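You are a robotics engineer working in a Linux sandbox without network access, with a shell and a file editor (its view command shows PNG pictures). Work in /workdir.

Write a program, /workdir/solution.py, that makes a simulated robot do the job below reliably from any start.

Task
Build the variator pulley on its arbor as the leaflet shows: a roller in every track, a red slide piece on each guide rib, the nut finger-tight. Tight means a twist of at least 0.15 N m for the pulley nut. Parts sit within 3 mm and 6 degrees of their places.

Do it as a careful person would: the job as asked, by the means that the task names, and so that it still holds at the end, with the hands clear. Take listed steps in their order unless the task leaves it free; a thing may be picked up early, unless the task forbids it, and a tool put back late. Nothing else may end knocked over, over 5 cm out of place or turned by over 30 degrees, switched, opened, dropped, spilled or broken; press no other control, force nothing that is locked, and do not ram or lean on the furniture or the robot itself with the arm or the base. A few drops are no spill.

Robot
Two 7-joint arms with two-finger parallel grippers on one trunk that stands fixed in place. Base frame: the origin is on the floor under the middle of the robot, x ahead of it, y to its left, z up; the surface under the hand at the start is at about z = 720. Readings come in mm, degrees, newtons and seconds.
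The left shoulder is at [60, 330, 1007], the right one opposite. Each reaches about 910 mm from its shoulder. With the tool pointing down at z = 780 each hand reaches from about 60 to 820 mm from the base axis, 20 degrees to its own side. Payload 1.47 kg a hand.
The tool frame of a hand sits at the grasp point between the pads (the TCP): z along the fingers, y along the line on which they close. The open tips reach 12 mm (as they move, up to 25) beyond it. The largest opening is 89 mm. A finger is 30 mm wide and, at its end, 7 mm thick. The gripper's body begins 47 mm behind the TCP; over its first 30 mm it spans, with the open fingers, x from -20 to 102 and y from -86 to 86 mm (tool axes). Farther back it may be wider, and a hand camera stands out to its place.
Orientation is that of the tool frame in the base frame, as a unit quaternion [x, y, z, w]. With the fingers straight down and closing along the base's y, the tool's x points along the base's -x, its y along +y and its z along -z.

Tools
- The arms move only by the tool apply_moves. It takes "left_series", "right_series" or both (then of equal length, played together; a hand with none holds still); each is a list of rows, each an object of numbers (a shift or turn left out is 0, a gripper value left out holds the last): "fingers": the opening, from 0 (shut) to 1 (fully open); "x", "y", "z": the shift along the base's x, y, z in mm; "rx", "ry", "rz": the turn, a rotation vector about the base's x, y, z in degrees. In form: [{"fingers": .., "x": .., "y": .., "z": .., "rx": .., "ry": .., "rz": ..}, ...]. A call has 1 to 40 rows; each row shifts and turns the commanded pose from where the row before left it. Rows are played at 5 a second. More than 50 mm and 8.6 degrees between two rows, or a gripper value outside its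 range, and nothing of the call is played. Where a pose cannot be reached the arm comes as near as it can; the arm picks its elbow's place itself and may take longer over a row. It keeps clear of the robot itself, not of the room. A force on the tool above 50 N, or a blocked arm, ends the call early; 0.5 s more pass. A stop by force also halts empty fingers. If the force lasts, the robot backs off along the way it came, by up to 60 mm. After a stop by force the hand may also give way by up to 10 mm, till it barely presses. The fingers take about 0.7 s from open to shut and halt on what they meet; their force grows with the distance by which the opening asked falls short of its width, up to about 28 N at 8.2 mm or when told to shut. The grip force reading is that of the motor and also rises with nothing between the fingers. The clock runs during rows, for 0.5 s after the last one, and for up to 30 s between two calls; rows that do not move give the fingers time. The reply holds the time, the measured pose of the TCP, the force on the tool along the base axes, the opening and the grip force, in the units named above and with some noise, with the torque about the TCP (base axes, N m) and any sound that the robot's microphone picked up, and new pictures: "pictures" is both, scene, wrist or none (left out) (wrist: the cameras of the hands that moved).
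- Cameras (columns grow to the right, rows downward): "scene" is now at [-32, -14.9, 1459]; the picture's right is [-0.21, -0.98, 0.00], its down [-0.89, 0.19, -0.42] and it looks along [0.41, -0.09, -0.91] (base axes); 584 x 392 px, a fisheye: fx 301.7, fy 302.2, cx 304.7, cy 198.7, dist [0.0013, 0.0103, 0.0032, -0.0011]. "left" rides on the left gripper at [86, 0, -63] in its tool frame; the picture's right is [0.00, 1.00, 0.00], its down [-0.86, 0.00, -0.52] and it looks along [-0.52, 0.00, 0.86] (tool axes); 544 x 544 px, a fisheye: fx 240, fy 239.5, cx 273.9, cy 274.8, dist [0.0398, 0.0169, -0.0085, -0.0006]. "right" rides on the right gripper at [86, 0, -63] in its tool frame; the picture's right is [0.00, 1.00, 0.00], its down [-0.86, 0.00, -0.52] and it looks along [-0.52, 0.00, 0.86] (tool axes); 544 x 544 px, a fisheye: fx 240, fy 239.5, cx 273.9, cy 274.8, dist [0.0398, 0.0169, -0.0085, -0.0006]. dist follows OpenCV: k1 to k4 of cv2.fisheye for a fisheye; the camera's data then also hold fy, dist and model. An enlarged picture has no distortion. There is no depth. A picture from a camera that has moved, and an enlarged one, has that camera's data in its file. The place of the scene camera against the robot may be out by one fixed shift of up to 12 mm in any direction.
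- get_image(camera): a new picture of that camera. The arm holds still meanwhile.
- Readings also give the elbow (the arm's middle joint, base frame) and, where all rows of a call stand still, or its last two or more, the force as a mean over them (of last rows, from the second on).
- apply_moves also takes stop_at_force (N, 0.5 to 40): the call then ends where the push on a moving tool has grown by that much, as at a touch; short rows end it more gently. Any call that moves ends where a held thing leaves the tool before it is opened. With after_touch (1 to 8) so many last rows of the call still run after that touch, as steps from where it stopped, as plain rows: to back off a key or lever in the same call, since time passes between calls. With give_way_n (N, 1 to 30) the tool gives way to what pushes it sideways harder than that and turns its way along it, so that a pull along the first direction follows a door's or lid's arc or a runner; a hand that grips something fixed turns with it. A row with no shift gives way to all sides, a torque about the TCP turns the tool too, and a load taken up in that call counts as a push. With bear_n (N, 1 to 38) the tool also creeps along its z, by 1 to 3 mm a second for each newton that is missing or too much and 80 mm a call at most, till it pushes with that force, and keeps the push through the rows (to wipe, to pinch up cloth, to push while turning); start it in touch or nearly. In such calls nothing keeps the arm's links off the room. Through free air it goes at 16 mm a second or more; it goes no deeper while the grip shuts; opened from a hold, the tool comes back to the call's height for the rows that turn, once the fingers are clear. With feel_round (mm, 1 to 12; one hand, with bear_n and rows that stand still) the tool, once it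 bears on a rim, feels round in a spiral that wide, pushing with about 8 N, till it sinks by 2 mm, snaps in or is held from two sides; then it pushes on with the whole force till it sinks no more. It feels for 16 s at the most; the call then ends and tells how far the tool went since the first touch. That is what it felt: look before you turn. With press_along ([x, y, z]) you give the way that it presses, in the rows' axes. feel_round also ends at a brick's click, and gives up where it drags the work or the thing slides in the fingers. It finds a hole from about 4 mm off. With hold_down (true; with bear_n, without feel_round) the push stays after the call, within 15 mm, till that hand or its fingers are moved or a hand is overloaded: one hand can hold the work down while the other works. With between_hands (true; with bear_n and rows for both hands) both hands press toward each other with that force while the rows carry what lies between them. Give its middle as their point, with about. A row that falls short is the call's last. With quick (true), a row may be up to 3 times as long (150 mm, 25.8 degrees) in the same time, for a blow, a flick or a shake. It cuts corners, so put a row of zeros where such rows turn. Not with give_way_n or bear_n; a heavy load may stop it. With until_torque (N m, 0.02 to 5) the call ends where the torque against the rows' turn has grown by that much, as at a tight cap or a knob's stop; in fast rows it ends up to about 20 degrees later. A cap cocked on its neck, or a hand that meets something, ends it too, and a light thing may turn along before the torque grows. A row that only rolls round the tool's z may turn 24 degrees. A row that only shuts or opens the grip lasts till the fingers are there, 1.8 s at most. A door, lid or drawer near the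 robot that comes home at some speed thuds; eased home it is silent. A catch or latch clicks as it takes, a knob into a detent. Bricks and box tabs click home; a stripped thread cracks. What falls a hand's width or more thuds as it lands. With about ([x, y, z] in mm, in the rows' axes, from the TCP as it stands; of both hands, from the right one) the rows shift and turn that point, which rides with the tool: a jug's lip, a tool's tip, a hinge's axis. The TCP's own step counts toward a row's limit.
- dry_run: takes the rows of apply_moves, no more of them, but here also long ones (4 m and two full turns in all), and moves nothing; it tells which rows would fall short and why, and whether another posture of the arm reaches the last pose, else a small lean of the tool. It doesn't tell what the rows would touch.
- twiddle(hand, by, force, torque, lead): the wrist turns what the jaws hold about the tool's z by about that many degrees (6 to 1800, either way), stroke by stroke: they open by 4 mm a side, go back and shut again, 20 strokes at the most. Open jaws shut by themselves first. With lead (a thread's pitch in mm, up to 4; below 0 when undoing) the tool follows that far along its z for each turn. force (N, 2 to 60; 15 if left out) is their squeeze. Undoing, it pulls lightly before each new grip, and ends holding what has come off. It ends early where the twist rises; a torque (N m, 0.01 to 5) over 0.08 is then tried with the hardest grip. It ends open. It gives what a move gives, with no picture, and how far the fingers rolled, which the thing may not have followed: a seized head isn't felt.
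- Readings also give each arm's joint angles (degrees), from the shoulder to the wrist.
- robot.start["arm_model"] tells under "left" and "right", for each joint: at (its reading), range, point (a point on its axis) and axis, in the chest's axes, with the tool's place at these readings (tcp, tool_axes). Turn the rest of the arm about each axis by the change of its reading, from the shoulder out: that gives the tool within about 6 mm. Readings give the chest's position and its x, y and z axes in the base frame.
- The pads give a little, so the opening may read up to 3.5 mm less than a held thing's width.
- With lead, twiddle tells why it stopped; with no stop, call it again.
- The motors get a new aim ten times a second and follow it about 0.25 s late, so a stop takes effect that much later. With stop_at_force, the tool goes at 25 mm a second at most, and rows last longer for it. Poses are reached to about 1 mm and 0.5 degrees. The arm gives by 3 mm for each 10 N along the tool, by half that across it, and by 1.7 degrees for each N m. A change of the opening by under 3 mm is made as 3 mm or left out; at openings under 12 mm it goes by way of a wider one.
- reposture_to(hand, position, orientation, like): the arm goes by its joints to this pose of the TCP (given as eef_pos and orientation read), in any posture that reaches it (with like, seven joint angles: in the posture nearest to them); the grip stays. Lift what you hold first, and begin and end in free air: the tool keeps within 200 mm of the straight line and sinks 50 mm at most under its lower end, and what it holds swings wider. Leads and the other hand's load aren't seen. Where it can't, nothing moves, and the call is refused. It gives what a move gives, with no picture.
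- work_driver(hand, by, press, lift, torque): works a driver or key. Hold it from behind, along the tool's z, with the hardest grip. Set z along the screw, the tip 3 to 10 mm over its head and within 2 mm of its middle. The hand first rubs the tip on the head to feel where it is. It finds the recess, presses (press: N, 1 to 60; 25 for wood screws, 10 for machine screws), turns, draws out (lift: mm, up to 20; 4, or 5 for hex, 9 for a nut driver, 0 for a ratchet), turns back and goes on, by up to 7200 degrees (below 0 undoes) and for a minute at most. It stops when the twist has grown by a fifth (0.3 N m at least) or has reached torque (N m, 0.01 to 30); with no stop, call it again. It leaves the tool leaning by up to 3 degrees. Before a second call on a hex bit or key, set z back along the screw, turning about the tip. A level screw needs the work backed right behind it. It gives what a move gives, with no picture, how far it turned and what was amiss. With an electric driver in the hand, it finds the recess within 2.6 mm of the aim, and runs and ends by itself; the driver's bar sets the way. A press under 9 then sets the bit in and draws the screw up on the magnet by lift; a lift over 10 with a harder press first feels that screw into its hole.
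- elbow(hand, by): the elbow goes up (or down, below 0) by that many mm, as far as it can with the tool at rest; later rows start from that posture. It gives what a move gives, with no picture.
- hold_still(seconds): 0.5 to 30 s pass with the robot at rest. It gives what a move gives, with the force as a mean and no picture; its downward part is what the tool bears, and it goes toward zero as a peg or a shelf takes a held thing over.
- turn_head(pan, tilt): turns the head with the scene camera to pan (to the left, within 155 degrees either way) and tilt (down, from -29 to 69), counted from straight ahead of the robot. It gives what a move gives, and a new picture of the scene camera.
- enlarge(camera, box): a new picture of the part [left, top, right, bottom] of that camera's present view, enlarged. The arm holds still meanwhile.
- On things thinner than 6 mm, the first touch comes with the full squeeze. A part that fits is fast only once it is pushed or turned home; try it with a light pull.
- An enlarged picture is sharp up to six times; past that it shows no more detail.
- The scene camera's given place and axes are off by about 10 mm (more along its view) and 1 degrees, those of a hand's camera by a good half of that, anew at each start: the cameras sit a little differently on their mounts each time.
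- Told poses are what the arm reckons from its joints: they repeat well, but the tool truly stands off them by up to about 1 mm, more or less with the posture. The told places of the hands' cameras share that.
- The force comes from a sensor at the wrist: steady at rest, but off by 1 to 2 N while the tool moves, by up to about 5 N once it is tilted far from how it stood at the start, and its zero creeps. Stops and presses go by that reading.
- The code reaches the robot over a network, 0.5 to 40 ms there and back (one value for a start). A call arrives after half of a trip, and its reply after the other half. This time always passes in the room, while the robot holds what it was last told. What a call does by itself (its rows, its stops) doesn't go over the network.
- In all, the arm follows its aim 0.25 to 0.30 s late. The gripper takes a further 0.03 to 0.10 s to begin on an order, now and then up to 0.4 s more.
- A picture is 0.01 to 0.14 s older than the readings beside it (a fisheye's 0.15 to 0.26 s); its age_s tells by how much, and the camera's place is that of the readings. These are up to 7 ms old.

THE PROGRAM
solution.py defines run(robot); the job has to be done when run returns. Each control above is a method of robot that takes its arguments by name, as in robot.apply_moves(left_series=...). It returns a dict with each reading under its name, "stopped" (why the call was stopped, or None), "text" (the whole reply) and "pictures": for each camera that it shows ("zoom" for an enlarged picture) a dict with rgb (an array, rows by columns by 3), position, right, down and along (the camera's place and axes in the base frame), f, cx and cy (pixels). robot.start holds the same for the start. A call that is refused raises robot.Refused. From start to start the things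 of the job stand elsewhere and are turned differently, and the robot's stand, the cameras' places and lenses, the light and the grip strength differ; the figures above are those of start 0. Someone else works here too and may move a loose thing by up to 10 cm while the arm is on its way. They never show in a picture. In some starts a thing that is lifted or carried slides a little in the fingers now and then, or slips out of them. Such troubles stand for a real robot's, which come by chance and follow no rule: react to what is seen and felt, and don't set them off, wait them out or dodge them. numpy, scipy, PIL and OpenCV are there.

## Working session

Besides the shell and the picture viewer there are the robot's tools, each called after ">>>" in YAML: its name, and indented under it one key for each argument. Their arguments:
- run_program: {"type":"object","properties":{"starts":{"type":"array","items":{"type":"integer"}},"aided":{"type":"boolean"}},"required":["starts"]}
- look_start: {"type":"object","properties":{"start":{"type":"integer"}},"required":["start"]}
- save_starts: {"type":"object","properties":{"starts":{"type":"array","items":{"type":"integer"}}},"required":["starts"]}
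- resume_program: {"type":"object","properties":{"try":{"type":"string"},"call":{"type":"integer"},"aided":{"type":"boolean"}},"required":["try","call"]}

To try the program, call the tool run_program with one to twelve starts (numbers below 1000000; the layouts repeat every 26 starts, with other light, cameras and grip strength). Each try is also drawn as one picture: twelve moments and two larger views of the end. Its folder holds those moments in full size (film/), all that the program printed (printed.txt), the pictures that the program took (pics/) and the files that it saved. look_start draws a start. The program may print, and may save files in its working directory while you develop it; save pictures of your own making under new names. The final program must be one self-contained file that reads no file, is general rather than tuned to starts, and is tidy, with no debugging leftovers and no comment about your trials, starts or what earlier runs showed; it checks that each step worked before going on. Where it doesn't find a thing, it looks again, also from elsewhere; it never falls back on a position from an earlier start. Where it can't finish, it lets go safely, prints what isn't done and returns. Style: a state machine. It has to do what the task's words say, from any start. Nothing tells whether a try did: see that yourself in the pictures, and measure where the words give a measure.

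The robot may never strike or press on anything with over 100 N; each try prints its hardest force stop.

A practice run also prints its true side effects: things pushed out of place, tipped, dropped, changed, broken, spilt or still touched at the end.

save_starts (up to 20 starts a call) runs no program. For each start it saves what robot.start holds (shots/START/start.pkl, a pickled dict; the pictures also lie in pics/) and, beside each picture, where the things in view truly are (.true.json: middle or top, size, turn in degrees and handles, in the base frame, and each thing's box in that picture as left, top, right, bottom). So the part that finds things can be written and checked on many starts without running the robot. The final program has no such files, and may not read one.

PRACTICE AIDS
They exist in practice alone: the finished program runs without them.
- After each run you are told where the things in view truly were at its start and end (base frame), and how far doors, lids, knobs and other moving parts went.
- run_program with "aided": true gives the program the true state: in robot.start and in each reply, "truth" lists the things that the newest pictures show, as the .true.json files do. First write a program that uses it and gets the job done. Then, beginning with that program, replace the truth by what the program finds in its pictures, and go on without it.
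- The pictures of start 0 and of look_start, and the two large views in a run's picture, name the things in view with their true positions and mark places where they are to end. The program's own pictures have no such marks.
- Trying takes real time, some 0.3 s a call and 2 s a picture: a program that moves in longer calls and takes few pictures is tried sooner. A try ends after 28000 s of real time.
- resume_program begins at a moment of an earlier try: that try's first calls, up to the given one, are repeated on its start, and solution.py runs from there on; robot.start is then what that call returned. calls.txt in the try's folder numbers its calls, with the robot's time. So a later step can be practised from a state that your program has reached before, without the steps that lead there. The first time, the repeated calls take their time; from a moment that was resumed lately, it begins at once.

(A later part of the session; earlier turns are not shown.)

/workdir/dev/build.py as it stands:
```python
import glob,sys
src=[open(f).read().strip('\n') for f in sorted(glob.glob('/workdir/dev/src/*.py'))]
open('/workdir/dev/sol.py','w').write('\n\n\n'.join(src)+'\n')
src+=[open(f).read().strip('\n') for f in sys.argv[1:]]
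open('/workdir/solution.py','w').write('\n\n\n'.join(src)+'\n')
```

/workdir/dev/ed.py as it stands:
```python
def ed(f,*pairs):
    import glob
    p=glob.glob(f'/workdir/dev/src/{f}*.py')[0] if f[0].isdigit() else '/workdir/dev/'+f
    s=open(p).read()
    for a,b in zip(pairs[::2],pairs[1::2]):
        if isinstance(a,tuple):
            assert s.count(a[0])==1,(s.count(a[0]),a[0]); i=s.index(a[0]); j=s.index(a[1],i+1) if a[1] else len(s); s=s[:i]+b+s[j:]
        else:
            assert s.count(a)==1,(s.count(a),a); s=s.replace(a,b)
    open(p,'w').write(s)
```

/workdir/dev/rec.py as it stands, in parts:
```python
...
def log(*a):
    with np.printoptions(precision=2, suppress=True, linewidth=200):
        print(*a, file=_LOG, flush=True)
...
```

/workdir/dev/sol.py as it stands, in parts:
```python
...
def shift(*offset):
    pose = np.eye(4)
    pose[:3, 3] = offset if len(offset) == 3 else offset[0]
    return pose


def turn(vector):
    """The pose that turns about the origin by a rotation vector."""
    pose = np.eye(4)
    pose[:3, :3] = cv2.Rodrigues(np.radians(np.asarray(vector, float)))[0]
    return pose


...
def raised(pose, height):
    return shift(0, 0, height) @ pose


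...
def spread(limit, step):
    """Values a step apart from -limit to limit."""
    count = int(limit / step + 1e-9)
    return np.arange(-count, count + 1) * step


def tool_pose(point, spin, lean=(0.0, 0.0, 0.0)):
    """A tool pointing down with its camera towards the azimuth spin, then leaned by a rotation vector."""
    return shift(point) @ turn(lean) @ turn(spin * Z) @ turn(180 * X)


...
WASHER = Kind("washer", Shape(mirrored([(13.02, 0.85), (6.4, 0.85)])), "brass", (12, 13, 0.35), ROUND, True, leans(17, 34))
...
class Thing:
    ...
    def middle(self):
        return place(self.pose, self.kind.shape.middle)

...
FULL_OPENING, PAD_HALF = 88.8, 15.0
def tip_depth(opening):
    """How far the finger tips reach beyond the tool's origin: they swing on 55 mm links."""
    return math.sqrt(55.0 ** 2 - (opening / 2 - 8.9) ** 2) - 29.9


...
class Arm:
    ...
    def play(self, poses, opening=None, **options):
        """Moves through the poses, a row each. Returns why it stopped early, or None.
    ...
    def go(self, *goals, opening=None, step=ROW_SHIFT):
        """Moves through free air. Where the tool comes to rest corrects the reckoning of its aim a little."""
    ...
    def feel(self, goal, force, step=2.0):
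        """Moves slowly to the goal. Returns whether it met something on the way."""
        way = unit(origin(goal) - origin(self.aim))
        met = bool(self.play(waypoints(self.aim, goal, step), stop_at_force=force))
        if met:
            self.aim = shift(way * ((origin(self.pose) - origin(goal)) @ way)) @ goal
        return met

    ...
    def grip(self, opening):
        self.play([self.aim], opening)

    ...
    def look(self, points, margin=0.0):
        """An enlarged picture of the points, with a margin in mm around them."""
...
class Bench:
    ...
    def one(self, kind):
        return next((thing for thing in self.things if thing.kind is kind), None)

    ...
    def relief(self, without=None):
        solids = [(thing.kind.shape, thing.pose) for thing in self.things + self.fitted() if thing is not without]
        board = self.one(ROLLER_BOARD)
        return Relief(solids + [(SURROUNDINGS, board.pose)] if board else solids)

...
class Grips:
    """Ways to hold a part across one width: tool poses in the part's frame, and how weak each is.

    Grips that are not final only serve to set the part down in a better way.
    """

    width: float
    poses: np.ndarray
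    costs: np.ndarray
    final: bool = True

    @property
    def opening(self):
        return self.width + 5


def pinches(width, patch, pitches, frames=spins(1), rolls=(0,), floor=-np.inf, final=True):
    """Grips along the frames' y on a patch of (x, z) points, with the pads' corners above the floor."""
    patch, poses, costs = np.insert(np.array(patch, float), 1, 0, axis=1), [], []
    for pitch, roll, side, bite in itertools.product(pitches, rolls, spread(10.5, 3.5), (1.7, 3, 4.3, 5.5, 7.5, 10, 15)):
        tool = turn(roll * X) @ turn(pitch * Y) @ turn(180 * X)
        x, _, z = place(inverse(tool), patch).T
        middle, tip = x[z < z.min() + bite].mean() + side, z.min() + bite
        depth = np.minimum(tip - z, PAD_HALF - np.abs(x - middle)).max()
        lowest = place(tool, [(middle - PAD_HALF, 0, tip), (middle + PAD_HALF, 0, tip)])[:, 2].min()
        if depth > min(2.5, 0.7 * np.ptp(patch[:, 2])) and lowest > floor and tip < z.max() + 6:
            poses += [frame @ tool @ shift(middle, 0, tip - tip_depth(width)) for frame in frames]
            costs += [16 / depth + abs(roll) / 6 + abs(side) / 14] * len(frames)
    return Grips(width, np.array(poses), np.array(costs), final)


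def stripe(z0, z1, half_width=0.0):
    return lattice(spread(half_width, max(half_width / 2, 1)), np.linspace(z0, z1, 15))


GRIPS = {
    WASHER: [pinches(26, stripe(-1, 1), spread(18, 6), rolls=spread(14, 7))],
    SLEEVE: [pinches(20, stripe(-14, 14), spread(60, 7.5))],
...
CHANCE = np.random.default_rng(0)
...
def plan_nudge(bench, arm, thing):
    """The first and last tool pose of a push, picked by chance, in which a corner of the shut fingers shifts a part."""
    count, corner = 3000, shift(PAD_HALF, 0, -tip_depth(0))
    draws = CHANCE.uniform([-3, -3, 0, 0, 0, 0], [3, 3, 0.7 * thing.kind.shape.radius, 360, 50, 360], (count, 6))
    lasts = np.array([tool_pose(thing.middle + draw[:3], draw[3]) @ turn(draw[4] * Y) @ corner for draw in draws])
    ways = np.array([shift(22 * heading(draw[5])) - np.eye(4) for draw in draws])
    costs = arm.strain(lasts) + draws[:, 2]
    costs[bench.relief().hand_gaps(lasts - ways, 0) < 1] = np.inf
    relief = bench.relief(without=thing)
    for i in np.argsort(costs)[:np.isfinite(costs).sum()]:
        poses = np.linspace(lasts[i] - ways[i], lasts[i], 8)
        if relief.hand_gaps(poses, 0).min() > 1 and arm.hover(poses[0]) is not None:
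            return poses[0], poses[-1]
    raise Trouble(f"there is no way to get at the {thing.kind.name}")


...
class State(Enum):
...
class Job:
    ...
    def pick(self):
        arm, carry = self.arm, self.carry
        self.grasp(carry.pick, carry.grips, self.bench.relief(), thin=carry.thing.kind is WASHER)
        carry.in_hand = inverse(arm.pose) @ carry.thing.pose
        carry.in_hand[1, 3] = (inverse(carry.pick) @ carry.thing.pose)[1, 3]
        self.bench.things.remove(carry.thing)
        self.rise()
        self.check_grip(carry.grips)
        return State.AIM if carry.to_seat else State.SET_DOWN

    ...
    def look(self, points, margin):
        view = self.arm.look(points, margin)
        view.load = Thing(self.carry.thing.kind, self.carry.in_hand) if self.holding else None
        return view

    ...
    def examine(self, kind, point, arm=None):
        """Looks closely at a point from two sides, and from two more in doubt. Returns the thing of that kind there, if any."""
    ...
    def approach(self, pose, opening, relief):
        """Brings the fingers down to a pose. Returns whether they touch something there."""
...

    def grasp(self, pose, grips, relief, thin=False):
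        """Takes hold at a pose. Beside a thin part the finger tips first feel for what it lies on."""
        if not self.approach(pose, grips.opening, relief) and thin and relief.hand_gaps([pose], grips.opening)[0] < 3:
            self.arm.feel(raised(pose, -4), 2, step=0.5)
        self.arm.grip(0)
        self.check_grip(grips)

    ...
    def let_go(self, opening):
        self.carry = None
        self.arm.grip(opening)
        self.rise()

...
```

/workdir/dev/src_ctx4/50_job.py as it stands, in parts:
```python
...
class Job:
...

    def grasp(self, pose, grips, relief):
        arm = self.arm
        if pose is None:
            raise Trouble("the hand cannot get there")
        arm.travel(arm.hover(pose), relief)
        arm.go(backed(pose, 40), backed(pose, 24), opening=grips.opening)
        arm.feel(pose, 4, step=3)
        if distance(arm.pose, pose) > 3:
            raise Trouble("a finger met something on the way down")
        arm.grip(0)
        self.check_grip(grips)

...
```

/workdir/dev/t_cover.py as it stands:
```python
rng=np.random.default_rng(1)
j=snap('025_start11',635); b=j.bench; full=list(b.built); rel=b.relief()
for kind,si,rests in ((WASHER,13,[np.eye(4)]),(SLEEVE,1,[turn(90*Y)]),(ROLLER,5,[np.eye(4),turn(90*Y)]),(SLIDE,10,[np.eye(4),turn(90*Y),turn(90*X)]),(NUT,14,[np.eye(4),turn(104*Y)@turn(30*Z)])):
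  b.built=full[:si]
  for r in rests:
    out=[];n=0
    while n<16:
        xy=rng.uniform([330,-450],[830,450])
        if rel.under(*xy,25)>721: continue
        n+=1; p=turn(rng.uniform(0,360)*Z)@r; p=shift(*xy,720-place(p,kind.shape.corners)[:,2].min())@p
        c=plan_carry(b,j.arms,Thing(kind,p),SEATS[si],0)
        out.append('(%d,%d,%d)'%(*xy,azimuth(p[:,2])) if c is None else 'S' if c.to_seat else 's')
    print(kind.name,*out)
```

```bash
cd /workdir; dev/lg 026_start2 45 200 | grep -v '^track\|^in hand\|^==' | cut -c1-170; for s in 24 22 2; do echo $s; dev/mv 026_start$s 45 200 | grep -B2 'f=\[0.0\]' | cut -c1-165; done; dev/lg 026_start22 45 200 | grep '^plan\|!!'
```

```text
 v15
locate washer [ 774. -348. 734.] [772.2 -348.5 736.5] tilt 0.2 yaw -7.6 score 1.00
plan right washer w 26 seat pick [772.2 -348.5 757.2] spin 70 lean 0@-20 put [673.8 -136.2 787.6] spin 73 lean 0@73 part in tool [ 0. 0. 20.45]
put False [772.2 -348.5 756.8] spin 70 lean 0@-127
put False [772.0 -348.7 757.4] spin 69 lean 0@114
locate washer [ 772. -349. 736.] [772.1 -348.1 736.6] tilt 2.0 yaw 7.9 score 0.77
plan right washer w 26 seat pick [772.1 -348.1 757.2] spin 70 lean 0@-20 put [673.8 -136.2 787.6] spin 73 lean 0@73 part in tool [ 0. 0. 20.45]
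put False [469.3 -1.6 745.1] spin 70 lean 0@-100
put False [469.4 -1.2 745.6] spin 70 lean 0@83
locate washer [470. -1. 732.] [470.4 -1.6 720.5] tilt 0.7 yaw -1.9 score 0.89
plan right washer w 26 seat pick [470.4 -1.6 745.3] spin 0 lean 0@-90 put [673.8 -136.2 787.6] spin 73 lean 0@73 part in tool [ 0. 0. 24.25]
!! pick: the fingers stand 0.0 mm apart instead of 26
locate washer [469. -2. 732.] [470.4 -2.4 720.2] tilt 0.4 yaw -0.8 score 0.97
plan right washer w 26 seat pick [470.4 -2.4 745.3] spin 0 lean 0@-90 put [673.8 -136.2 787.6] spin 73 lean 0@73 part in tool [ 0. 0. 24.25]
!! pick: the fingers stand 0.0 mm apart instead of 26
locate washer [470. -3. 732.] [470.5 -3.7 721.1] tilt 1.0 yaw -3.3 score 1.13
plan right washer w 26 seat pick [470.5 -3.7 745.3] spin 0 lean 0@-90 put [673.8 -136.2 787.6] spin 73 lean 0@73 part in tool [ 0. 0. 24.25]
!! pick: the fingers stand 0.0 mm apart instead of 26
locate washer [471. -5. 732.] [470.7 -5.2 720.5] tilt 0.9 yaw -2.7 score 1.05
plan right washer w 26 seat pick [477.7 -5.2 745.3] spin 0 lean 0@-90 put [675.9 -129.6 787.6] spin 73 lean 0@73 part in tool [-7. -0. 24.25]
!! pick: the fingers stand 0.0 mm apart instead of 26
!! built 0
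24
55 84.9 left {saf=4,rows=9,sum=[-0.1,-0.1,-24.1,0.0,0.0,0.1],f=[]} -> [764.2,10.6,761.3] [0.3,0.0,0.3] [0.01,0.06,-0.01] 30.8 0.1
56 87.1 left {saf=2,rows=8,sum=[0.0,0.0,-4.0,0.0,0.0,0.0],f=[]} -> [763.8,10.8,757.1] [0.2,0.0,0.3] [0.01,0.05,-0.01] 30.8 0.1
57 88.5 left {rows=1,sum=[0.0,0.0,0.0,0.0,0.0,0.0],f=[0.0]} -> [763.8,10.8,757.1] [0.2,0.0,0.3] [0.01,0.05,-0.01] 25.5 28.1
--
75 113.2 left {saf=4,rows=8,sum=[-0.2,0.1,-23.9,-0.1,-0.0,0.0],f=[]} -> [764.5,9.8,761.3] [0.5,0.1,0.2] [-0.02,0.09,-0.02] 30.8 0.1
76 115.6 left {saf=2,rows=8,sum=[0.0,0.0,-4.0,0.0,0.0,0.0],f=[]} -> [764.5,9.5,757.1] [0.4,0.3,0.3] [-0.03,0.08,-0.02] 30.8 0.0
77 116.5 left {rows=1,sum=[0.0,0.0,0.0,0.0,0.0,0.0],f=[0.0]} -> [764.4,9.4,757.3] [0.2,0.2,0.3] [-0.03,0.08,-0.02] 25.5 28.2
--
97 146.2 left {saf=4,rows=8,sum=[0.0,-0.1,-23.9,-0.0,-0.1,0.0],f=[]} -> [763.5,9.4,761.8] [0.1,0.1,0.1] [-0.01,0.02,-0.01] 30.8 0.1
98 148.3 left {saf=2,rows=8,sum=[0.0,0.0,-4.0,0.0,0.0,0.0],f=[]} -> [763.3,9.2,758.3] [0.4,0.2,0.0] [-0.02,0.08,-0.02] 30.8 0.0
99 149.3 left {rows=1,sum=[0.0,0.0,0.0,0.0,0.0,0.0],f=[0.0]} -> [763.3,9.2,758.4] [0.4,0.1,0.4] [-0.02,0.09,-0.02] 25.5 27.7
--
119 177.9 left {saf=4,rows=9,sum=[0.1,-0.2,-24.0,0.0,-0.0,0.0],f=[]} -> [766.1,7.4,762.8] [0.5,0.1,0.2] [-0.02,0.08,-0.03] 30.8 0.0
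120 180.1 left {saf=2,rows=8,sum=[0.0,0.0,-4.0,0.0,0.0,0.0],f=[]} -> [765.5,7.4,759.1] [0.4,0.3,0.0] [-0.05,0.08,-0.02] 30.8 0.1
121 181.0 left {rows=1,sum=[0.0,0.0,0.0,0.0,0.0,0.0],f=[0.0]} -> [765.7,7.4,758.0] [0.6,0.2,0.4] [-0.03,0.08,-0.02] 25.5 27.9
22
54 75.2 right {saf=4,rows=8,sum=[-0.1,-0.1,-24.0,0.0,0.0,-0.0],f=[]} -> [757.5,-58.1,761.5] [-0.3,0.3,0.1] [-0.04,-0.05,-0.02] 30.7 0.0
55 77.4 right {saf=2,rows=8,sum=[0.0,0.0,-4.0,0.0,0.0,0.0],f=[]} -> [758.2,-58.4,757.3] [-0.4,0.0,0.3] [-0.03,-0.07,-0.01] 31.4 0.0
56 78.3 right {rows=1,sum=[0.0,0.0,0.0,0.0,0.0,0.0],f=[0.0]} -> [757.5,-58.0,757.9] [-1.7,0.8,1.6] [0.01,-0.01,0.02] 25.7 27.8
--
76 106.7 right {saf=4,rows=9,sum=[0.0,0.1,-24.0,0.0,0.1,-0.0],f=[]} -> [758.8,-58.1,760.1] [-0.3,0.3,0.3] [-0.06,-0.04,-0.01] 30.7 0.0
77 108.8 right {saf=2,rows=8,sum=[0.0,0.0,-4.0,0.0,0.0,0.0],f=[]} -> [758.5,-58.2,756.6] [-0.4,0.5,0.2] [-0.1,-0.06,-0.02] 30.7 0.1
78 109.8 right {rows=1,sum=[0.0,0.0,0.0,0.0,0.0,0.0],f=[0.0]} -> [758.9,-58.1,757.3] [-0.8,0.8,1.8] [-0.05,-0.07,0.01] 25.7 28.0
--
98 136.0 right {saf=4,rows=9,sum=[-0.2,-0.0,-24.4,-0.0,-0.0,-0.0],f=[]} -> [757.6,-63.9,758.6] [-0.5,0.1,0.1] [-0.03,-0.08,-0.02] 30.7 0.0
99 138.0 right {saf=2,rows=8,sum=[0.0,0.0,-4.0,0.0,0.0,0.0],f=[]} -> [757.3,-64.0,756.7] [-0.5,0.2,0.8] [-0.05,-0.05,0.0] 30.7 0.0 stopped in row 7 (right hand)=the 
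100 139.0 right {rows=1,sum=[0.0,0.0,0.0,0.0,0.0,0.0],f=[0.0]} -> [757.7,-64.3,757.6] [1.3,-0.3,1.6] [0.0,-0.07,0.05] 25.1 28.0
--
118 162.2 right {saf=4,rows=9,sum=[-0.1,-0.0,-24.2,0.0,0.1,-0.0],f=[]} -> [759.8,-57.2,760.7] [-0.5,0.3,0.0] [-0.04,-0.07,-0.01] 30.7 0.1
119 164.6 right {saf=2,rows=8,sum=[0.0,0.0,-4.0,0.0,0.0,0.0],f=[]} -> [760.1,-57.5,758.4] [-0.8,0.3,0.6] [-0.05,-0.04,0.0] 31.4 0.5 stopped in row 8 (right hand)=the
120 165.5 right {rows=1,sum=[0.0,0.0,0.0,0.0,0.0,0.0],f=[0.0]} -> [760.0,-57.4,759.3] [-1.8,0.3,1.2] [0.05,-0.02,0.01] 25.1 28.1
2
53 72.2 right {rows=3,sum=[15.0,-0.4,-98.8,0.0,0.0,0.0],f=[31.0]} -> [772.3,-349.4,780.7] [0.0,0.0,0.3] [0.01,-0.02,0.01] 30.8 0.1
54 74.4 right {saf=4,rows=8,sum=[-0.0,0.3,-23.8,-0.1,-0.0,-0.0],f=[]} -> [772.6,-348.7,756.8] [-0.3,0.1,0.0] [-0.02,-0.06,0.0] 30.8 0.2
55 75.4 right {rows=1,sum=[0.0,0.0,0.0,0.0,0.0,0.0],f=[0.0]} -> [772.6,-348.6,756.8] [-0.1,-0.1,0.2] [0.02,-0.02,0.01] 25.7 22.5
--
72 100.9 right {rows=3,sum=[15.1,-0.6,-98.7,0.0,-0.0,-0.0],f=[31.0]} -> [772.0,-348.2,780.6] [-0.2,-0.3,0.0] [0.04,-0.04,0.01] 30.8 0.1
73 103.1 right {saf=4,rows=8,sum=[0.0,0.0,-23.8,0.0,-0.0,-0.0],f=[]} -> [772.3,-347.9,757.2] [-0.2,-0.3,0.0] [0.06,-0.04,0.0] 30.8 0.1
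74 104.1 right {rows=1,sum=[0.0,0.0,0.0,0.0,0.0,0.0],f=[0.0]} -> [772.4,-347.9,757.5] [-0.2,-0.2,0.3] [0.04,-0.03,0.0] 25.7 23.2
--
94 135.2 right {saf=4,rows=8,sum=[0.1,-0.1,-23.9,0.0,0.0,0.1],f=[]} -> [470.5,-1.2,746.0] [-0.2,0.1,0.1] [-0.01,-0.03,0.0] 30.4 0.0
95 136.7 right {saf=2,rows=8,sum=[0.0,0.0,-4.0,0.0,0.0,0.0],f=[]} -> [470.6,-0.9,744.5] [-0.2,-0.2,0.2] [0.02,-0.01,0.01] 30.4 0.1 stopped in row 5 (right hand)=the 
96 137.9 right {rows=1,sum=[0.0,0.0,0.0,0.0,0.0,0.0],f=[0.0]} -> [471.0,-0.8,746.1] [-0.1,-0.2,3.2] [0.02,-0.01,0.0] 0.0 17.0
--
108 155.2 right {rows=4,sum=[-0.0,-0.1,-110.4,0.0,-0.0,0.0],f=[31.0]} -> [470.8,-1.8,768.7] [-0.3,-0.2,0.1] [0.05,-0.05,0.0] 30.8 0.0
109 157.7 right {saf=4,rows=8,sum=[-0.1,-0.2,-23.8,-0.0,0.0,0.0],f=[]} -> [471.2,-1.7,744.6] [-0.2,-0.4,0.2] [0.06,-0.03,0.0] 30.8 0.0 stopped in row 8 (right hand)=
110 158.9 right {rows=1,sum=[0.0,0.0,0.0,0.0,0.0,0.0],f=[0.0]} -> [471.1,-1.6,745.8] [-0.7,-1.2,3.7] [0.02,0.01,0.0] 0.0 17.1
--
123 180.5 right {saf=4,rows=8,sum=[-0.2,-0.0,-23.9,0.0,-0.1,-0.0],f=[]} -> [471.2,-3.7,745.2] [0.0,-0.5,-0.2] [0.08,-0.01,0.0] 30.8 0.0
124 181.8 right {saf=2,rows=8,sum=[0.0,0.0,-4.0,0.0,0.0,0.0],f=[]} -> [470.9,-3.9,744.4] [-0.1,-0.4,0.2] [0.06,-0.01,-0.01] 30.8 0.0 stopped in row 4 (right hand)=th
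125 182.9 right {rows=1,sum=[0.0,0.0,0.0,0.0,0.0,0.0],f=[0.0]} -> [471.4,-3.4,746.0] [0.1,-0.9,3.5] [0.01,0.02,0.0] 0.0 17.1
--
138 205.8 right {saf=4,rows=9,sum=[0.1,0.1,-24.0,-0.0,0.0,-0.1],f=[]} -> [478.0,-5.0,745.1] [0.0,-0.1,-0.2] [0.03,0.0,0.0] 30.8 0.0
139 206.9 right {saf=2,rows=8,sum=[0.0,0.0,-4.0,0.0,0.0,0.0],f=[]} -> [478.0,-4.9,744.6] [0.2,-0.4,0.4] [0.04,0.02,0.0] 30.8 0.0 stopped in row 3 (right hand)=the fo
140 208.1 right {rows=1,sum=[0.0,0.0,0.0,0.0,0.0,0.0],f=[0.0]} -> [478.1,-4.5,746.1] [-0.3,-0.3,3.3] [0.09,-0.02,0.0] 0.0 17.2
plan right washer w 26 seat pick [757.9 -58.3 761.0] spin 70 lean 18@70 put [661.9 135.5 791.7] spin 55 lean 18@55 part in tool [-10.5 0. 21.6]
plan right washer w 26 seat pick [758.9 -57.9 760.8] spin 70 lean 18@70 put [661.9 135.5 791.7] spin 55 lean 18@55 part in tool [-10.5 -0. 21.6]
plan right washer w 26 seat pick [757.3 -64.1 758.7] spin 70 lean 18@70 put [658.6 129.8 791.7] spin 65 lean 18@65 part in tool [-3.5 0. 21.6]
plan right washer w 26 seat pick [759.7 -57.3 761.1] spin 70 lean 18@70 put [661.9 135.5 791.7] spin 55 lean 18@55 part in tool [-10.5 0. 21.6]
!! built 1
```

```bash
cd /workdir; grep '== P' runs/026_start2/log.txt | sed -n 6,8p; cat > dev/x_washer.py <<'E'
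def ON_RESUME(j):
    arm=j.arm; j.carry=None
    for press,pitch,roll,to in [(8,0,0,0),(16,0,0,0),(28,0,0,0),(16,0,0,24),(6,10,0,0),(14,10,0,0),(6,30,0,0),(14,30,0,0),(14,45,0,0),(25,30,0,0)]:
        t=j.examine(WASHER,j.bench.one(WASHER).middle if j.bench.one(WASHER).middle[2]<730 else np.array([470.,-2,721]),arm)
        if t is None: log('lost'); break
        p=tool_pose((*t.middle[:2],720.5),0)@turn(roll*X)@turn(pitch*Y)@shift(14.5*(pitch>0),0,-tip_depth(31))
        j.approach(raised(p,1.5),31,j.bench.relief())
        arm.feel(raised(p,-4),2,step=0.5); z0=arm.pose[2,3]-p[2,3]
        arm.play([raised(arm.aim,-0.33*press)]*2); f=arm.force[2]; z1=arm.pose[2,3]-p[2,3]
        arm.grip(to); o=arm.opening; f2=arm.force[2]; z2=arm.pose[2,3]-p[2,3]; sq=arm.squeeze
        arm.go(raised(p,6),step=2); o2=arm.opening
        v=arm.look([t.middle+5*Z],22)
        log('TRY',press,pitch,roll,to,'touch %.1f press %.1f z %.1f | open %.1f sq %.1f f %.1f z %.1f | lifted %.1f'%(z0,f,z1,o,sq,f2,z2,o2))
        if o2>20: arm.feel(p,2,step=1)
        j.let_go(36)
    j.state=State.DONE
E
dev/mk 026_start2 91 -e "$(cat dev/x_washer.py)"
```

```text
== PLAN washer 0 call 84 clock 121.1 real 145
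== PICK washer 0 call 91 clock 126.7 real 152
== PLAN washer 0 call 99 clock 141.5 real 164
```

>>> resume_program:
  try: "026_start2"
  call: 91

```text
start 2: the program crashed; ended at 144 s after 13 calls; force stops 0; side effects: none; picture: runs/027_start2/film.png
truly, at the start (base frame, mm): pulley arbor middle [675.0, -136.0, 769.0], turned -14.0 degrees; pulley washer middle [783.0, -295.0, 737.0], turned -101.0 degrees; pulley washer middle [773.0, -349.0, 737.0], turned -101.0 degrees; steel sleeve middle [584.0, -252.0, 745.0], turned -165.0 degrees; sliding pulley middle [715.0, 130.0, 751.0], turned 58.0 degrees; roller weight middle [747.0, -419.0, 736.0], turned 6.0 degrees; roller weight middle [558.0, -214.0, 728.0], turned -71.0 degrees; roller weight middle [714.0, -317.0, 736.0], turned 36.0 degrees; roller weight middle [632.0, -427.0, 728.0], turned 157.0 degrees; roller weight middle [672.0, -248.0, 736.0], turned 159.0 degrees; roller weight middle [524.0, -281.0, 728.0], turned -64.0 degrees; slide piece middle [526.0, -333.0, 728.0], turned -62.0 degrees; slide piece middle [712.0, -256.0, 736.0], turned -91.0 degrees; slide piece middle [608.0, -309.0, 733.0], turned 84.0 degrees; ramp plate middle [836.0, 43.0, 741.0], turned -105.0 degrees; pulley nut middle [720.0, -385.0, 734.0], turned -101.0 degrees
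truly, at the end (base frame, mm): pulley arbor middle [675.0, -136.0, 769.0], turned -14.0 degrees; pulley washer middle [470.0, -1.0, 721.0], turned -100.0 degrees; steel sleeve middle [584.0, -252.0, 745.0], turned -165.0 degrees; sliding pulley middle [715.0, 130.0, 751.0], turned 58.0 degrees; roller weight middle [747.0, -419.0, 736.0], turned 6.0 degrees; roller weight middle [558.0, -214.0, 728.0], turned -71.0 degrees; roller weight middle [714.0, -317.0, 736.0], turned 36.0 degrees; roller weight middle [632.0, -427.0, 728.0], turned 157.0 degrees; roller weight middle [672.0, -248.0, 736.0], turned 159.0 degrees; roller weight middle [524.0, -281.0, 728.0], turned -64.0 degrees; slide piece middle [526.0, -333.0, 728.0], turned -62.0 degrees; slide piece middle [712.0, -256.0, 736.0], turned -91.0 degrees; slide piece middle [608.0, -309.0, 733.0], turned 84.0 degrees; ramp plate middle [836.0, 43.0, 741.0], turned -105.0 degrees; pulley nut middle [720.0, -385.0, 734.0], turned -101.0 degrees; pulley board middle [774.0, 60.0, 728.0], turned -105.0 degrees
Traceback (most recent call last):
  File "solution.py", line 2017, in run
    _JOB[0] = job; ON_RESUME(job)
                   ~~~~~~~~~^^^^^
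  File "solution.py", line 2045, in ON_RESUME
    arm.go(raised(p,6),step=2); o2=arm.opening
    ~~~~~~^^^^^^^^^^^^^^^^^^^^
  File "solution.py", line 1041, in go
    raise Trouble(f"the {self.name} arm stopped: {stop or 'it fell short'}")
<run_path>.Trouble: the right arm stopped: stopped in row 5 (right hand): the held thing left the tool; the commanded pose is now the measured one
```

```bash
cd /workdir; grep 'TRY\|lost\|!!' runs/027*/log.txt
```

```text
(no output)
```

```bash
cd /workdir; dev/mv 027_start2 99 110 | cut -c1-180; sed -i 's/arm.go(raised(p,6),step=2); o2/arm.play(waypoints(arm.aim,raised(p,6),2)); arm.aim=arm.pose; o2/' dev/x_washer.py; dev/mk 026_start2 91 -e "$(cat dev/x_washer.py)"
```

```text
99 135.9 right {rows=4,sum=[0.1,0.0,-109.4,-0.0,-0.0,0.1],f=[31.0]} -> [470.4,-1.9,770.6] [0.0,-0.1,0.1] [0.03,-0.01,0.0] 30.4 0.1
100 138.1 right {saf=4,rows=8,sum=[0.0,0.0,-24.0,0.1,0.0,0.1],f=[]} -> [470.0,-1.3,746.2] [0.1,0.1,-0.2] [0.02,0.0,0.0] 30.4 0.1
101 139.9 right {saf=2,rows=11,sum=[0.0,0.0,-5.5,0.0,0.0,0.0],f=[]} -> [470.1,-1.5,744.5] [-0.2,-0.6,0.7] [0.11,-0.02,0.0] 30.4 0.1 stopped in row 6 (right hand)=the force on the t
102 140.8 right {rows=2,sum=[0.0,0.0,-2.6,0.0,0.0,0.0],f=[]} -> [470.2,-1.3,744.4] [-1.4,-1.5,4.0] [0.1,0.05,0.02] 30.4 0.0
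103 142.2 right {rows=1,sum=[0.0,0.0,0.0,0.0,0.0,0.0],f=[0.0]} -> [471.7,-1.4,745.9] [-0.8,-1.2,8.9] [0.02,0.03,0.02] 0.0 17.1
104 143.6 right {rows=5,sum=[0.0,0.0,9.3,0.0,0.0,0.0],f=[]} -> [470.0,-1.6,751.2] [0.2,-0.6,0.0] [0.1,0.03,0.0] 0.0 16.5 stopped in row 5 (right hand)=the held thing left the tool;
```

>>> resume_program:
  try: "026_start2"
  call: 91

```text
start 2: the program ran to its end; ended at 347 s after 186 calls; force stops 0; side effects: none; picture: runs/028_start2/film.png
truly, at the start (base frame, mm): pulley arbor middle [675.0, -136.0, 769.0], turned -14.0 degrees; pulley washer middle [783.0, -295.0, 737.0], turned -101.0 degrees; pulley washer middle [773.0, -349.0, 737.0], turned -101.0 degrees; steel sleeve middle [584.0, -252.0, 745.0], turned -165.0 degrees; sliding pulley middle [715.0, 130.0, 751.0], turned 58.0 degrees; roller weight middle [747.0, -419.0, 736.0], turned 6.0 degrees; roller weight middle [558.0, -214.0, 728.0], turned -71.0 degrees; roller weight middle [714.0, -317.0, 736.0], turned 36.0 degrees; roller weight middle [632.0, -427.0, 728.0], turned 157.0 degrees; roller weight middle [672.0, -248.0, 736.0], turned 159.0 degrees; roller weight middle [524.0, -281.0, 728.0], turned -64.0 degrees; slide piece middle [526.0, -333.0, 728.0], turned -62.0 degrees; slide piece middle [712.0, -256.0, 736.0], turned -91.0 degrees; slide piece middle [608.0, -309.0, 733.0], turned 84.0 degrees; ramp plate middle [836.0, 43.0, 741.0], turned -105.0 degrees; pulley nut middle [720.0, -385.0, 734.0], turned -101.0 degrees
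truly, at the end (base frame, mm): pulley arbor middle [675.0, -136.0, 769.0], turned -14.0 degrees; pulley washer middle [783.0, -295.0, 737.0], turned -101.0 degrees; pulley washer middle [463.0, 9.0, 721.0], turned -101.0 degrees; steel sleeve middle [584.0, -252.0, 745.0], turned -165.0 degrees; sliding pulley middle [715.0, 130.0, 751.0], turned 58.0 degrees; roller weight middle [747.0, -419.0, 736.0], turned 6.0 degrees; roller weight middle [558.0, -214.0, 728.0], turned -71.0 degrees; roller weight middle [714.0, -317.0, 736.0], turned 36.0 degrees; roller weight middle [632.0, -427.0, 728.0], turned 157.0 degrees; roller weight middle [672.0, -248.0, 736.0], turned 159.0 degrees; roller weight middle [524.0, -281.0, 728.0], turned -64.0 degrees; slide piece middle [526.0, -333.0, 728.0], turned -62.0 degrees; slide piece middle [712.0, -256.0, 736.0], turned -91.0 degrees; slide piece middle [608.0, -309.0, 733.0], turned 84.0 degrees; ramp plate middle [836.0, 43.0, 741.0], turned -105.0 degrees; pulley nut middle [720.0, -385.0, 734.0], turned -101.0 degrees
built 0
```

```bash
cd /workdir; grep 'TRY\|lost\|!!' runs/028*/log.txt
```

```text
TRY 8 0 0 0 touch -0.6 press 6.0 z -0.7 | open 0.0 sq 17.2 f 8.4 z 0.7 | lifted 0.0
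TRY 16 0 0 0 touch -0.4 press 9.2 z -0.7 | open 0.0 sq 17.2 f 11.5 z 0.8 | lifted 0.0
TRY 28 0 0 0 touch -0.6 press 15.5 z -1.4 | open 0.0 sq 17.2 f 19.1 z 0.6 | lifted 0.0
TRY 16 0 0 24 touch -0.6 press 10.3 z -0.7 | open 24.2 sq 0.5 f 11.7 z 1.0 | lifted 23.8
TRY 6 10 0 0 touch -0.4 press 4.1 z -0.4 | open 25.7 sq 22.9 f 4.4 z -0.4 | lifted 25.7
TRY 14 10 0 0 touch -0.5 press 7.7 z -0.7 | open 25.7 sq 21.9 f 8.7 z -0.3 | lifted 25.7
TRY 6 30 0 0 touch -0.3 press 4.3 z -0.3 | open 25.7 sq 23.0 f 4.8 z -0.1 | lifted 25.7
TRY 14 30 0 0 touch -0.5 press 8.0 z -0.6 | open 25.7 sq 23.0 f 10.7 z -0.2 | lifted 25.7
TRY 14 45 0 0 touch -0.4 press 8.3 z -0.5 | open 25.7 sq 22.9 f 9.4 z -0.3 | lifted 25.7
TRY 25 30 0 0 touch -0.3 press 13.5 z -0.9 | open 25.7 sq 21.1 f 15.2 z -0.2 | lifted 25.7
!! built 0
```

```bash
cd /workdir/dev; python3 - <<'E'
from ed import ed
ed('40','''    Grips that are not final only serve to set the part down in a better way.
''','''    Grips that are not final only serve to set the part down in a better way. In grazing ones the
    fingers bear on what the part lies on.
''','''    final: bool = True

''','''    final: bool = True
    grazing: bool = False

''','(1.7, 3, 4.3,','(3, 4.3,',
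'''GRIPS = {
    WASHER: [pinches(26, stripe(-1, 1), spread(18, 6), rolls=spread(14, 7))],''','''def on_corner(point, spin, pitch, opening):
    """A tool pose, pitched in the plane of the pads, that has the pads' lower corners to both sides of a point."""
    return tool_pose(point, spin) @ turn(pitch * Y) @ shift(math.copysign(PAD_HALF, pitch), 0, -tip_depth(opening))


RIM_PINCHES = np.array([on_corner((-np.sign(pitch), 0, -0.4), 0, pitch, 26) for pitch in (-35, -24, -13, 13, 24, 35)])
GRIPS = {
    WASHER: [pinches(26, stripe(-1, 1), spread(18, 6), rolls=spread(14, 7)), Grips(26, RIM_PINCHES, np.full(6, 8.0), grazing=True)],''',
('    count, corner = 3000','    ways ='),'''    draws = CHANCE.uniform([-3, -3, 0, 0, 0, 0], [3, 3, 0.7 * thing.kind.shape.radius, 360, 50, 360], (3000, 6))
    lasts = np.array([on_corner(thing.middle + draw[:3], *draw[3:5], 0) for draw in draws])
''')
ed('50',('    def grasp','        self.arm.grip(0)'),'''    def grasp(self, pose, grips, relief):
        touching = self.approach(pose, grips.opening, relief)
        if grips.grazing and (touching or self.arm.feel(raised(pose, -4), 2, step=0.5)):
            self.arm.play([raised(self.arm.aim, -2)])
''',', thin=carry.thing.kind is WASHER','')
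E
cd ..; python3 dev/build.py; sed -i 's/720-place(p,kind.shape.corners)\[:,2\].min()/720.25-place(p,kind.shape.corners)[:,2].min()/' dev/t_cover.py; dev/py < dev/t_cover.py; dev/mk 025_start5 111 -e '
def ON_RESUME(j): j.stage=State.PLAN; j.jammed=False
STOP=lambda j: j.troubles>4 or len(j.bench.built)>=2'
```

```text
washer S S S S S S S S S S S S S S S S
steel sleeve S S S S S S S S S S S S S S S S
roller s s s s s s s s s s s s s s s s
roller S S S S S S s S S S s S S S S S
slide piece S S S S S s S S s S S S S S S S
slide piece s s s s s s s s s s s s s s s s
slide piece s s s s s s s s s s s s s s s s
nut S S S S S S S S S S S S S S S S
nut s s s s s s s s s (748,-252,-144) s s s s s s
```

>>> resume_program:
  try: "025_start5"
  call: 109

```text
start 5: the program ran to its end; ended at 316 s after 54 calls; force stops 0; side effects: none; picture: runs/029_start5/film.png
truly, at the start (base frame, mm): pulley arbor middle [684.0, -135.0, 769.0], turned -153.0 degrees; pulley washer middle [760.0, -316.0, 737.0], turned -102.0 degrees; pulley washer middle [748.0, -369.0, 737.0], turned -102.0 degrees; steel sleeve middle [489.0, -379.0, 730.0], turned -103.0 degrees; sliding pulley middle [616.0, 135.0, 739.0], turned -118.0 degrees; roller weight middle [800.0, -307.0, 728.0], turned -35.0 degrees; roller weight middle [568.0, -221.0, 728.0], turned -116.0 degrees; roller weight middle [590.0, -444.0, 728.0], turned 170.0 degrees; roller weight middle [545.0, -432.0, 726.0], turned 99.0 degrees; roller weight middle [742.0, -430.0, 736.0], turned -3.0 degrees; roller weight middle [671.0, -405.0, 736.0], turned 122.0 degrees; slide piece middle [689.0, -344.0, 736.0], turned -137.0 degrees; slide piece middle [536.0, -353.0, 737.0], turned -58.0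 degrees; ramp plate middle [808.0, 65.0, 741.0], turned -107.0 degrees; pulley nut middle [646.0, -448.0, 731.0], turned -81.0 degrees; oil filler plug middle [748.0, -715.0, 1005.0], turned -102.0 degrees
truly, at the end (base frame, mm): pulley arbor middle [684.0, -135.0, 769.0], turned -153.0 degrees; pulley washer middle [683.0, -136.0, 762.0], turned 107.0 degrees; pulley washer middle [748.0, -369.0, 737.0], turned -102.0 degrees; steel sleeve middle [683.0, -135.0, 778.0], turned -177.0 degrees; sliding pulley middle [616.0, 135.0, 739.0], turned -118.0 degrees; roller weight middle [800.0, -307.0, 728.0], turned -35.0 degrees; roller weight middle [568.0, -221.0, 728.0], turned -116.0 degrees; roller weight middle [590.0, -444.0, 728.0], turned 170.0 degrees; roller weight middle [545.0, -432.0, 726.0], turned 99.0 degrees; roller weight middle [742.0, -430.0, 736.0], turned -3.0 degrees; roller weight middle [671.0, -405.0, 736.0], turned 122.0 degrees; slide piece middle [689.0, -344.0, 736.0], turned -137.0 degrees; slide piece middle [536.0, -353.0, 737.0], turned -58.0 degrees; slide piece middle [790.0, -350.0, 728.0], turned -158.0 degrees; ramp plate middle [808.0, 65.0, 741.0], turned -107.0 degrees; pulley nut middle [646.0, -448.0, 731.0], turned -81.0 degrees
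built 2
```

```bash
cd /workdir; dev/lg 029* 0 1000 | grep -v '^track' | cut -c1-170; dev/mv 029* 0 122 J | cut -c1-200
```

```text
== AIM steel sleeve 1 call 111 clock 0
!! aim: the right arm could not change its posture: it found no way there; nothing moved
== RECOVER steel sleeve 1 call 114 clock 193.0
put False [485.2 -10.9 754.6] spin -23 lean 36@157
== SET_DOWN steel sleeve 1 call 114 clock 193.0
!! set_down: the right arm could not change its posture: it found no way there; nothing moved
== RECOVER steel sleeve 1 call 117 clock 194.0
== PLAN steel sleeve 1 call 123 clock 217.1 v1 v2
locate roller [ 670. -405. 738.] [670.8 -404.4 736.3] tilt 89.8 yaw -149.7 score 0.78
locate slide piece [ 688. -344. 738.] [688.3 -343.9 736.0] tilt 0.6 yaw -137.4 score 0.73
locate steel sleeve [ 649. -368. 743.] [663.2 -366.5 738.3] tilt 89.3 yaw 76.6 score 0.39
locate steel sleeve [ 676. -373. 743.] [663.2 -366.5 738.4] tilt 89.2 yaw -113.7 score 0.36 v3 v4
locate roller [ 670. -405. 738.] [670.6 -404.4 736.5] tilt 90.1 yaw 31.9 score 0.69
locate slide piece [ 688. -344. 738.] [688.2 -343.9 736.2] tilt 0.6 yaw -137.7 score 0.62
locate steel sleeve [ 649. -366. 743.] [663.4 -366.1 737.6] tilt 89.8 yaw 75.7 score 0.34
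plan right steel sleeve w 20 seat pick [644.9 -361.1 759.9] spin -15 lean 37@-15 put [687.5 -157.0 797.5] spin -79 lean 52@101 part in tool [ 1.73 -0. 29.31]
== PICK steel sleeve 1 call 136 clock 249.4
== AIM steel sleeve 1 call 142 clock 279.4 v5
in hand steel sleeve d [-0.15 -0.05 0.29] r [-1.19 0.04 -1.26] score 0.56
put True [687.6 -156.8 798.0] spin -78 lean 52@102
== INSERT steel sleeve 1 call 152 clock 294.9
== CHECK steel sleeve 1 call 158 clock 306.6 v7 v8
sight steel sleeve [682.4 -134.9 779.7] tilt 0.4 yaw -156.2 d[0.33 -0.63 1.15] r[-0.2 -0.4 -3.2] score 0.46
!! built 2
112 reposture_to REFUSED it found no way there; nothing moved
113 193.0 reposture_to right  -> [640.7,-360.7,1111.4] [1.1,-1.1,-0.7] [0.07,0.04,0.13] 19.5 26.9 [-98.9,-0.3,112.3,114.6,103.2,-23.8,-87.9]
114 reposture_to REFUSED it found no way there; nothing moved
115 reposture_to REFUSED it found no way there; nothing moved
116 194.0 reposture_to right  -> [639.8,-361.6,1108.0] [1.4,-1.3,-0.7] [0.09,0.05,0.14] 19.5 26.8 [-98.7,0.2,112.3,115.8,100.5,-24.0,-85.3]
117 reposture_to REFUSED it found no way there; nothing moved
118 202.6 right {saf=2,rows=40,sum=[0.0,0.0,-160.0,0.0,0.0,0.0],f=[]} -> [639.4,-361.7,947.7] [1.3,-1.3,-0.7] [0.09,0.06,0.14] 19.5 27.1 [-131.5,-20.0,132.2,142.4,11.0,-35.4,14.5]
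119 211.1 right {saf=2,rows=40,sum=[0.0,0.0,-160.0,0.0,0.0,0.0],f=[]} -> [639.6,-361.6,787.9] [1.1,-1.5,-0.6] [0.1,0.05,0.16] 19.5 26.9 [-146.2,-51.2,146.9,134.7,9.5,-55.1,31.8]
120 213.7 right {saf=2,rows=17,sum=[0.0,0.0,-68.0,0.0,0.0,0.0],f=[]} -> [639.9,-361.3,755.5] [1.2,-1.3,0.3] [0.09,0.03,0.15] 19.5 26.4 [-145.0,-58.8,146.0,131.5,10.4,-57.1,36.6] stopped in row 10 (rig
121 214.6 right {rows=1,sum=[0.0,0.0,0.0,0.0,0.0,0.0],f=[26.5]} -> [639.9,-361.3,755.4] [1.1,-1.4,-0.2] [0.09,0.04,0.16] 26.9 0.0 [-145.0,-58.8,146.0,131.5,10.4,-57.1,36.6]
122 215.8 right {rows=3,sum=[-0.3,-1.2,25.0,0.0,0.0,0.0],f=[]} -> [639.2,-362.9,781.0] [1.1,-1.5,-0.4] [0.09,0.02,0.16] 26.9 0.1 [-143.7,-54.2,143.8,134.3,8.3,-55.5,36.2]
```

```bash
cd /workdir; cat > dev/sm <<'E'
#!/bin/bash
# summary of a batch: dev/sm 030
for r in /workdir/runs/$1_start*; do echo "$(basename $r) $(grep '^==' $r/log.txt | tail -1 | cut -c4-)"; awk '/^==/{for(i=1;i<=NF;i++) if($i=="call"){c=$(i+1); s=$(i-1)}} /^!!/{ if($2!="built") print "   ",c,"seat",s,substr($0,4,125)} /Error/{print}' $r/log.txt | sed 's/; the commanded.*//; s/the [a-z]* arm \(stopped\|could not change its posture\): stopped//'; done
E
chmod +x dev/sm; dev/mk -e 'STOP=lambda j: j.troubles>5 or j.steps>220'
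```

```text
(no output)
```

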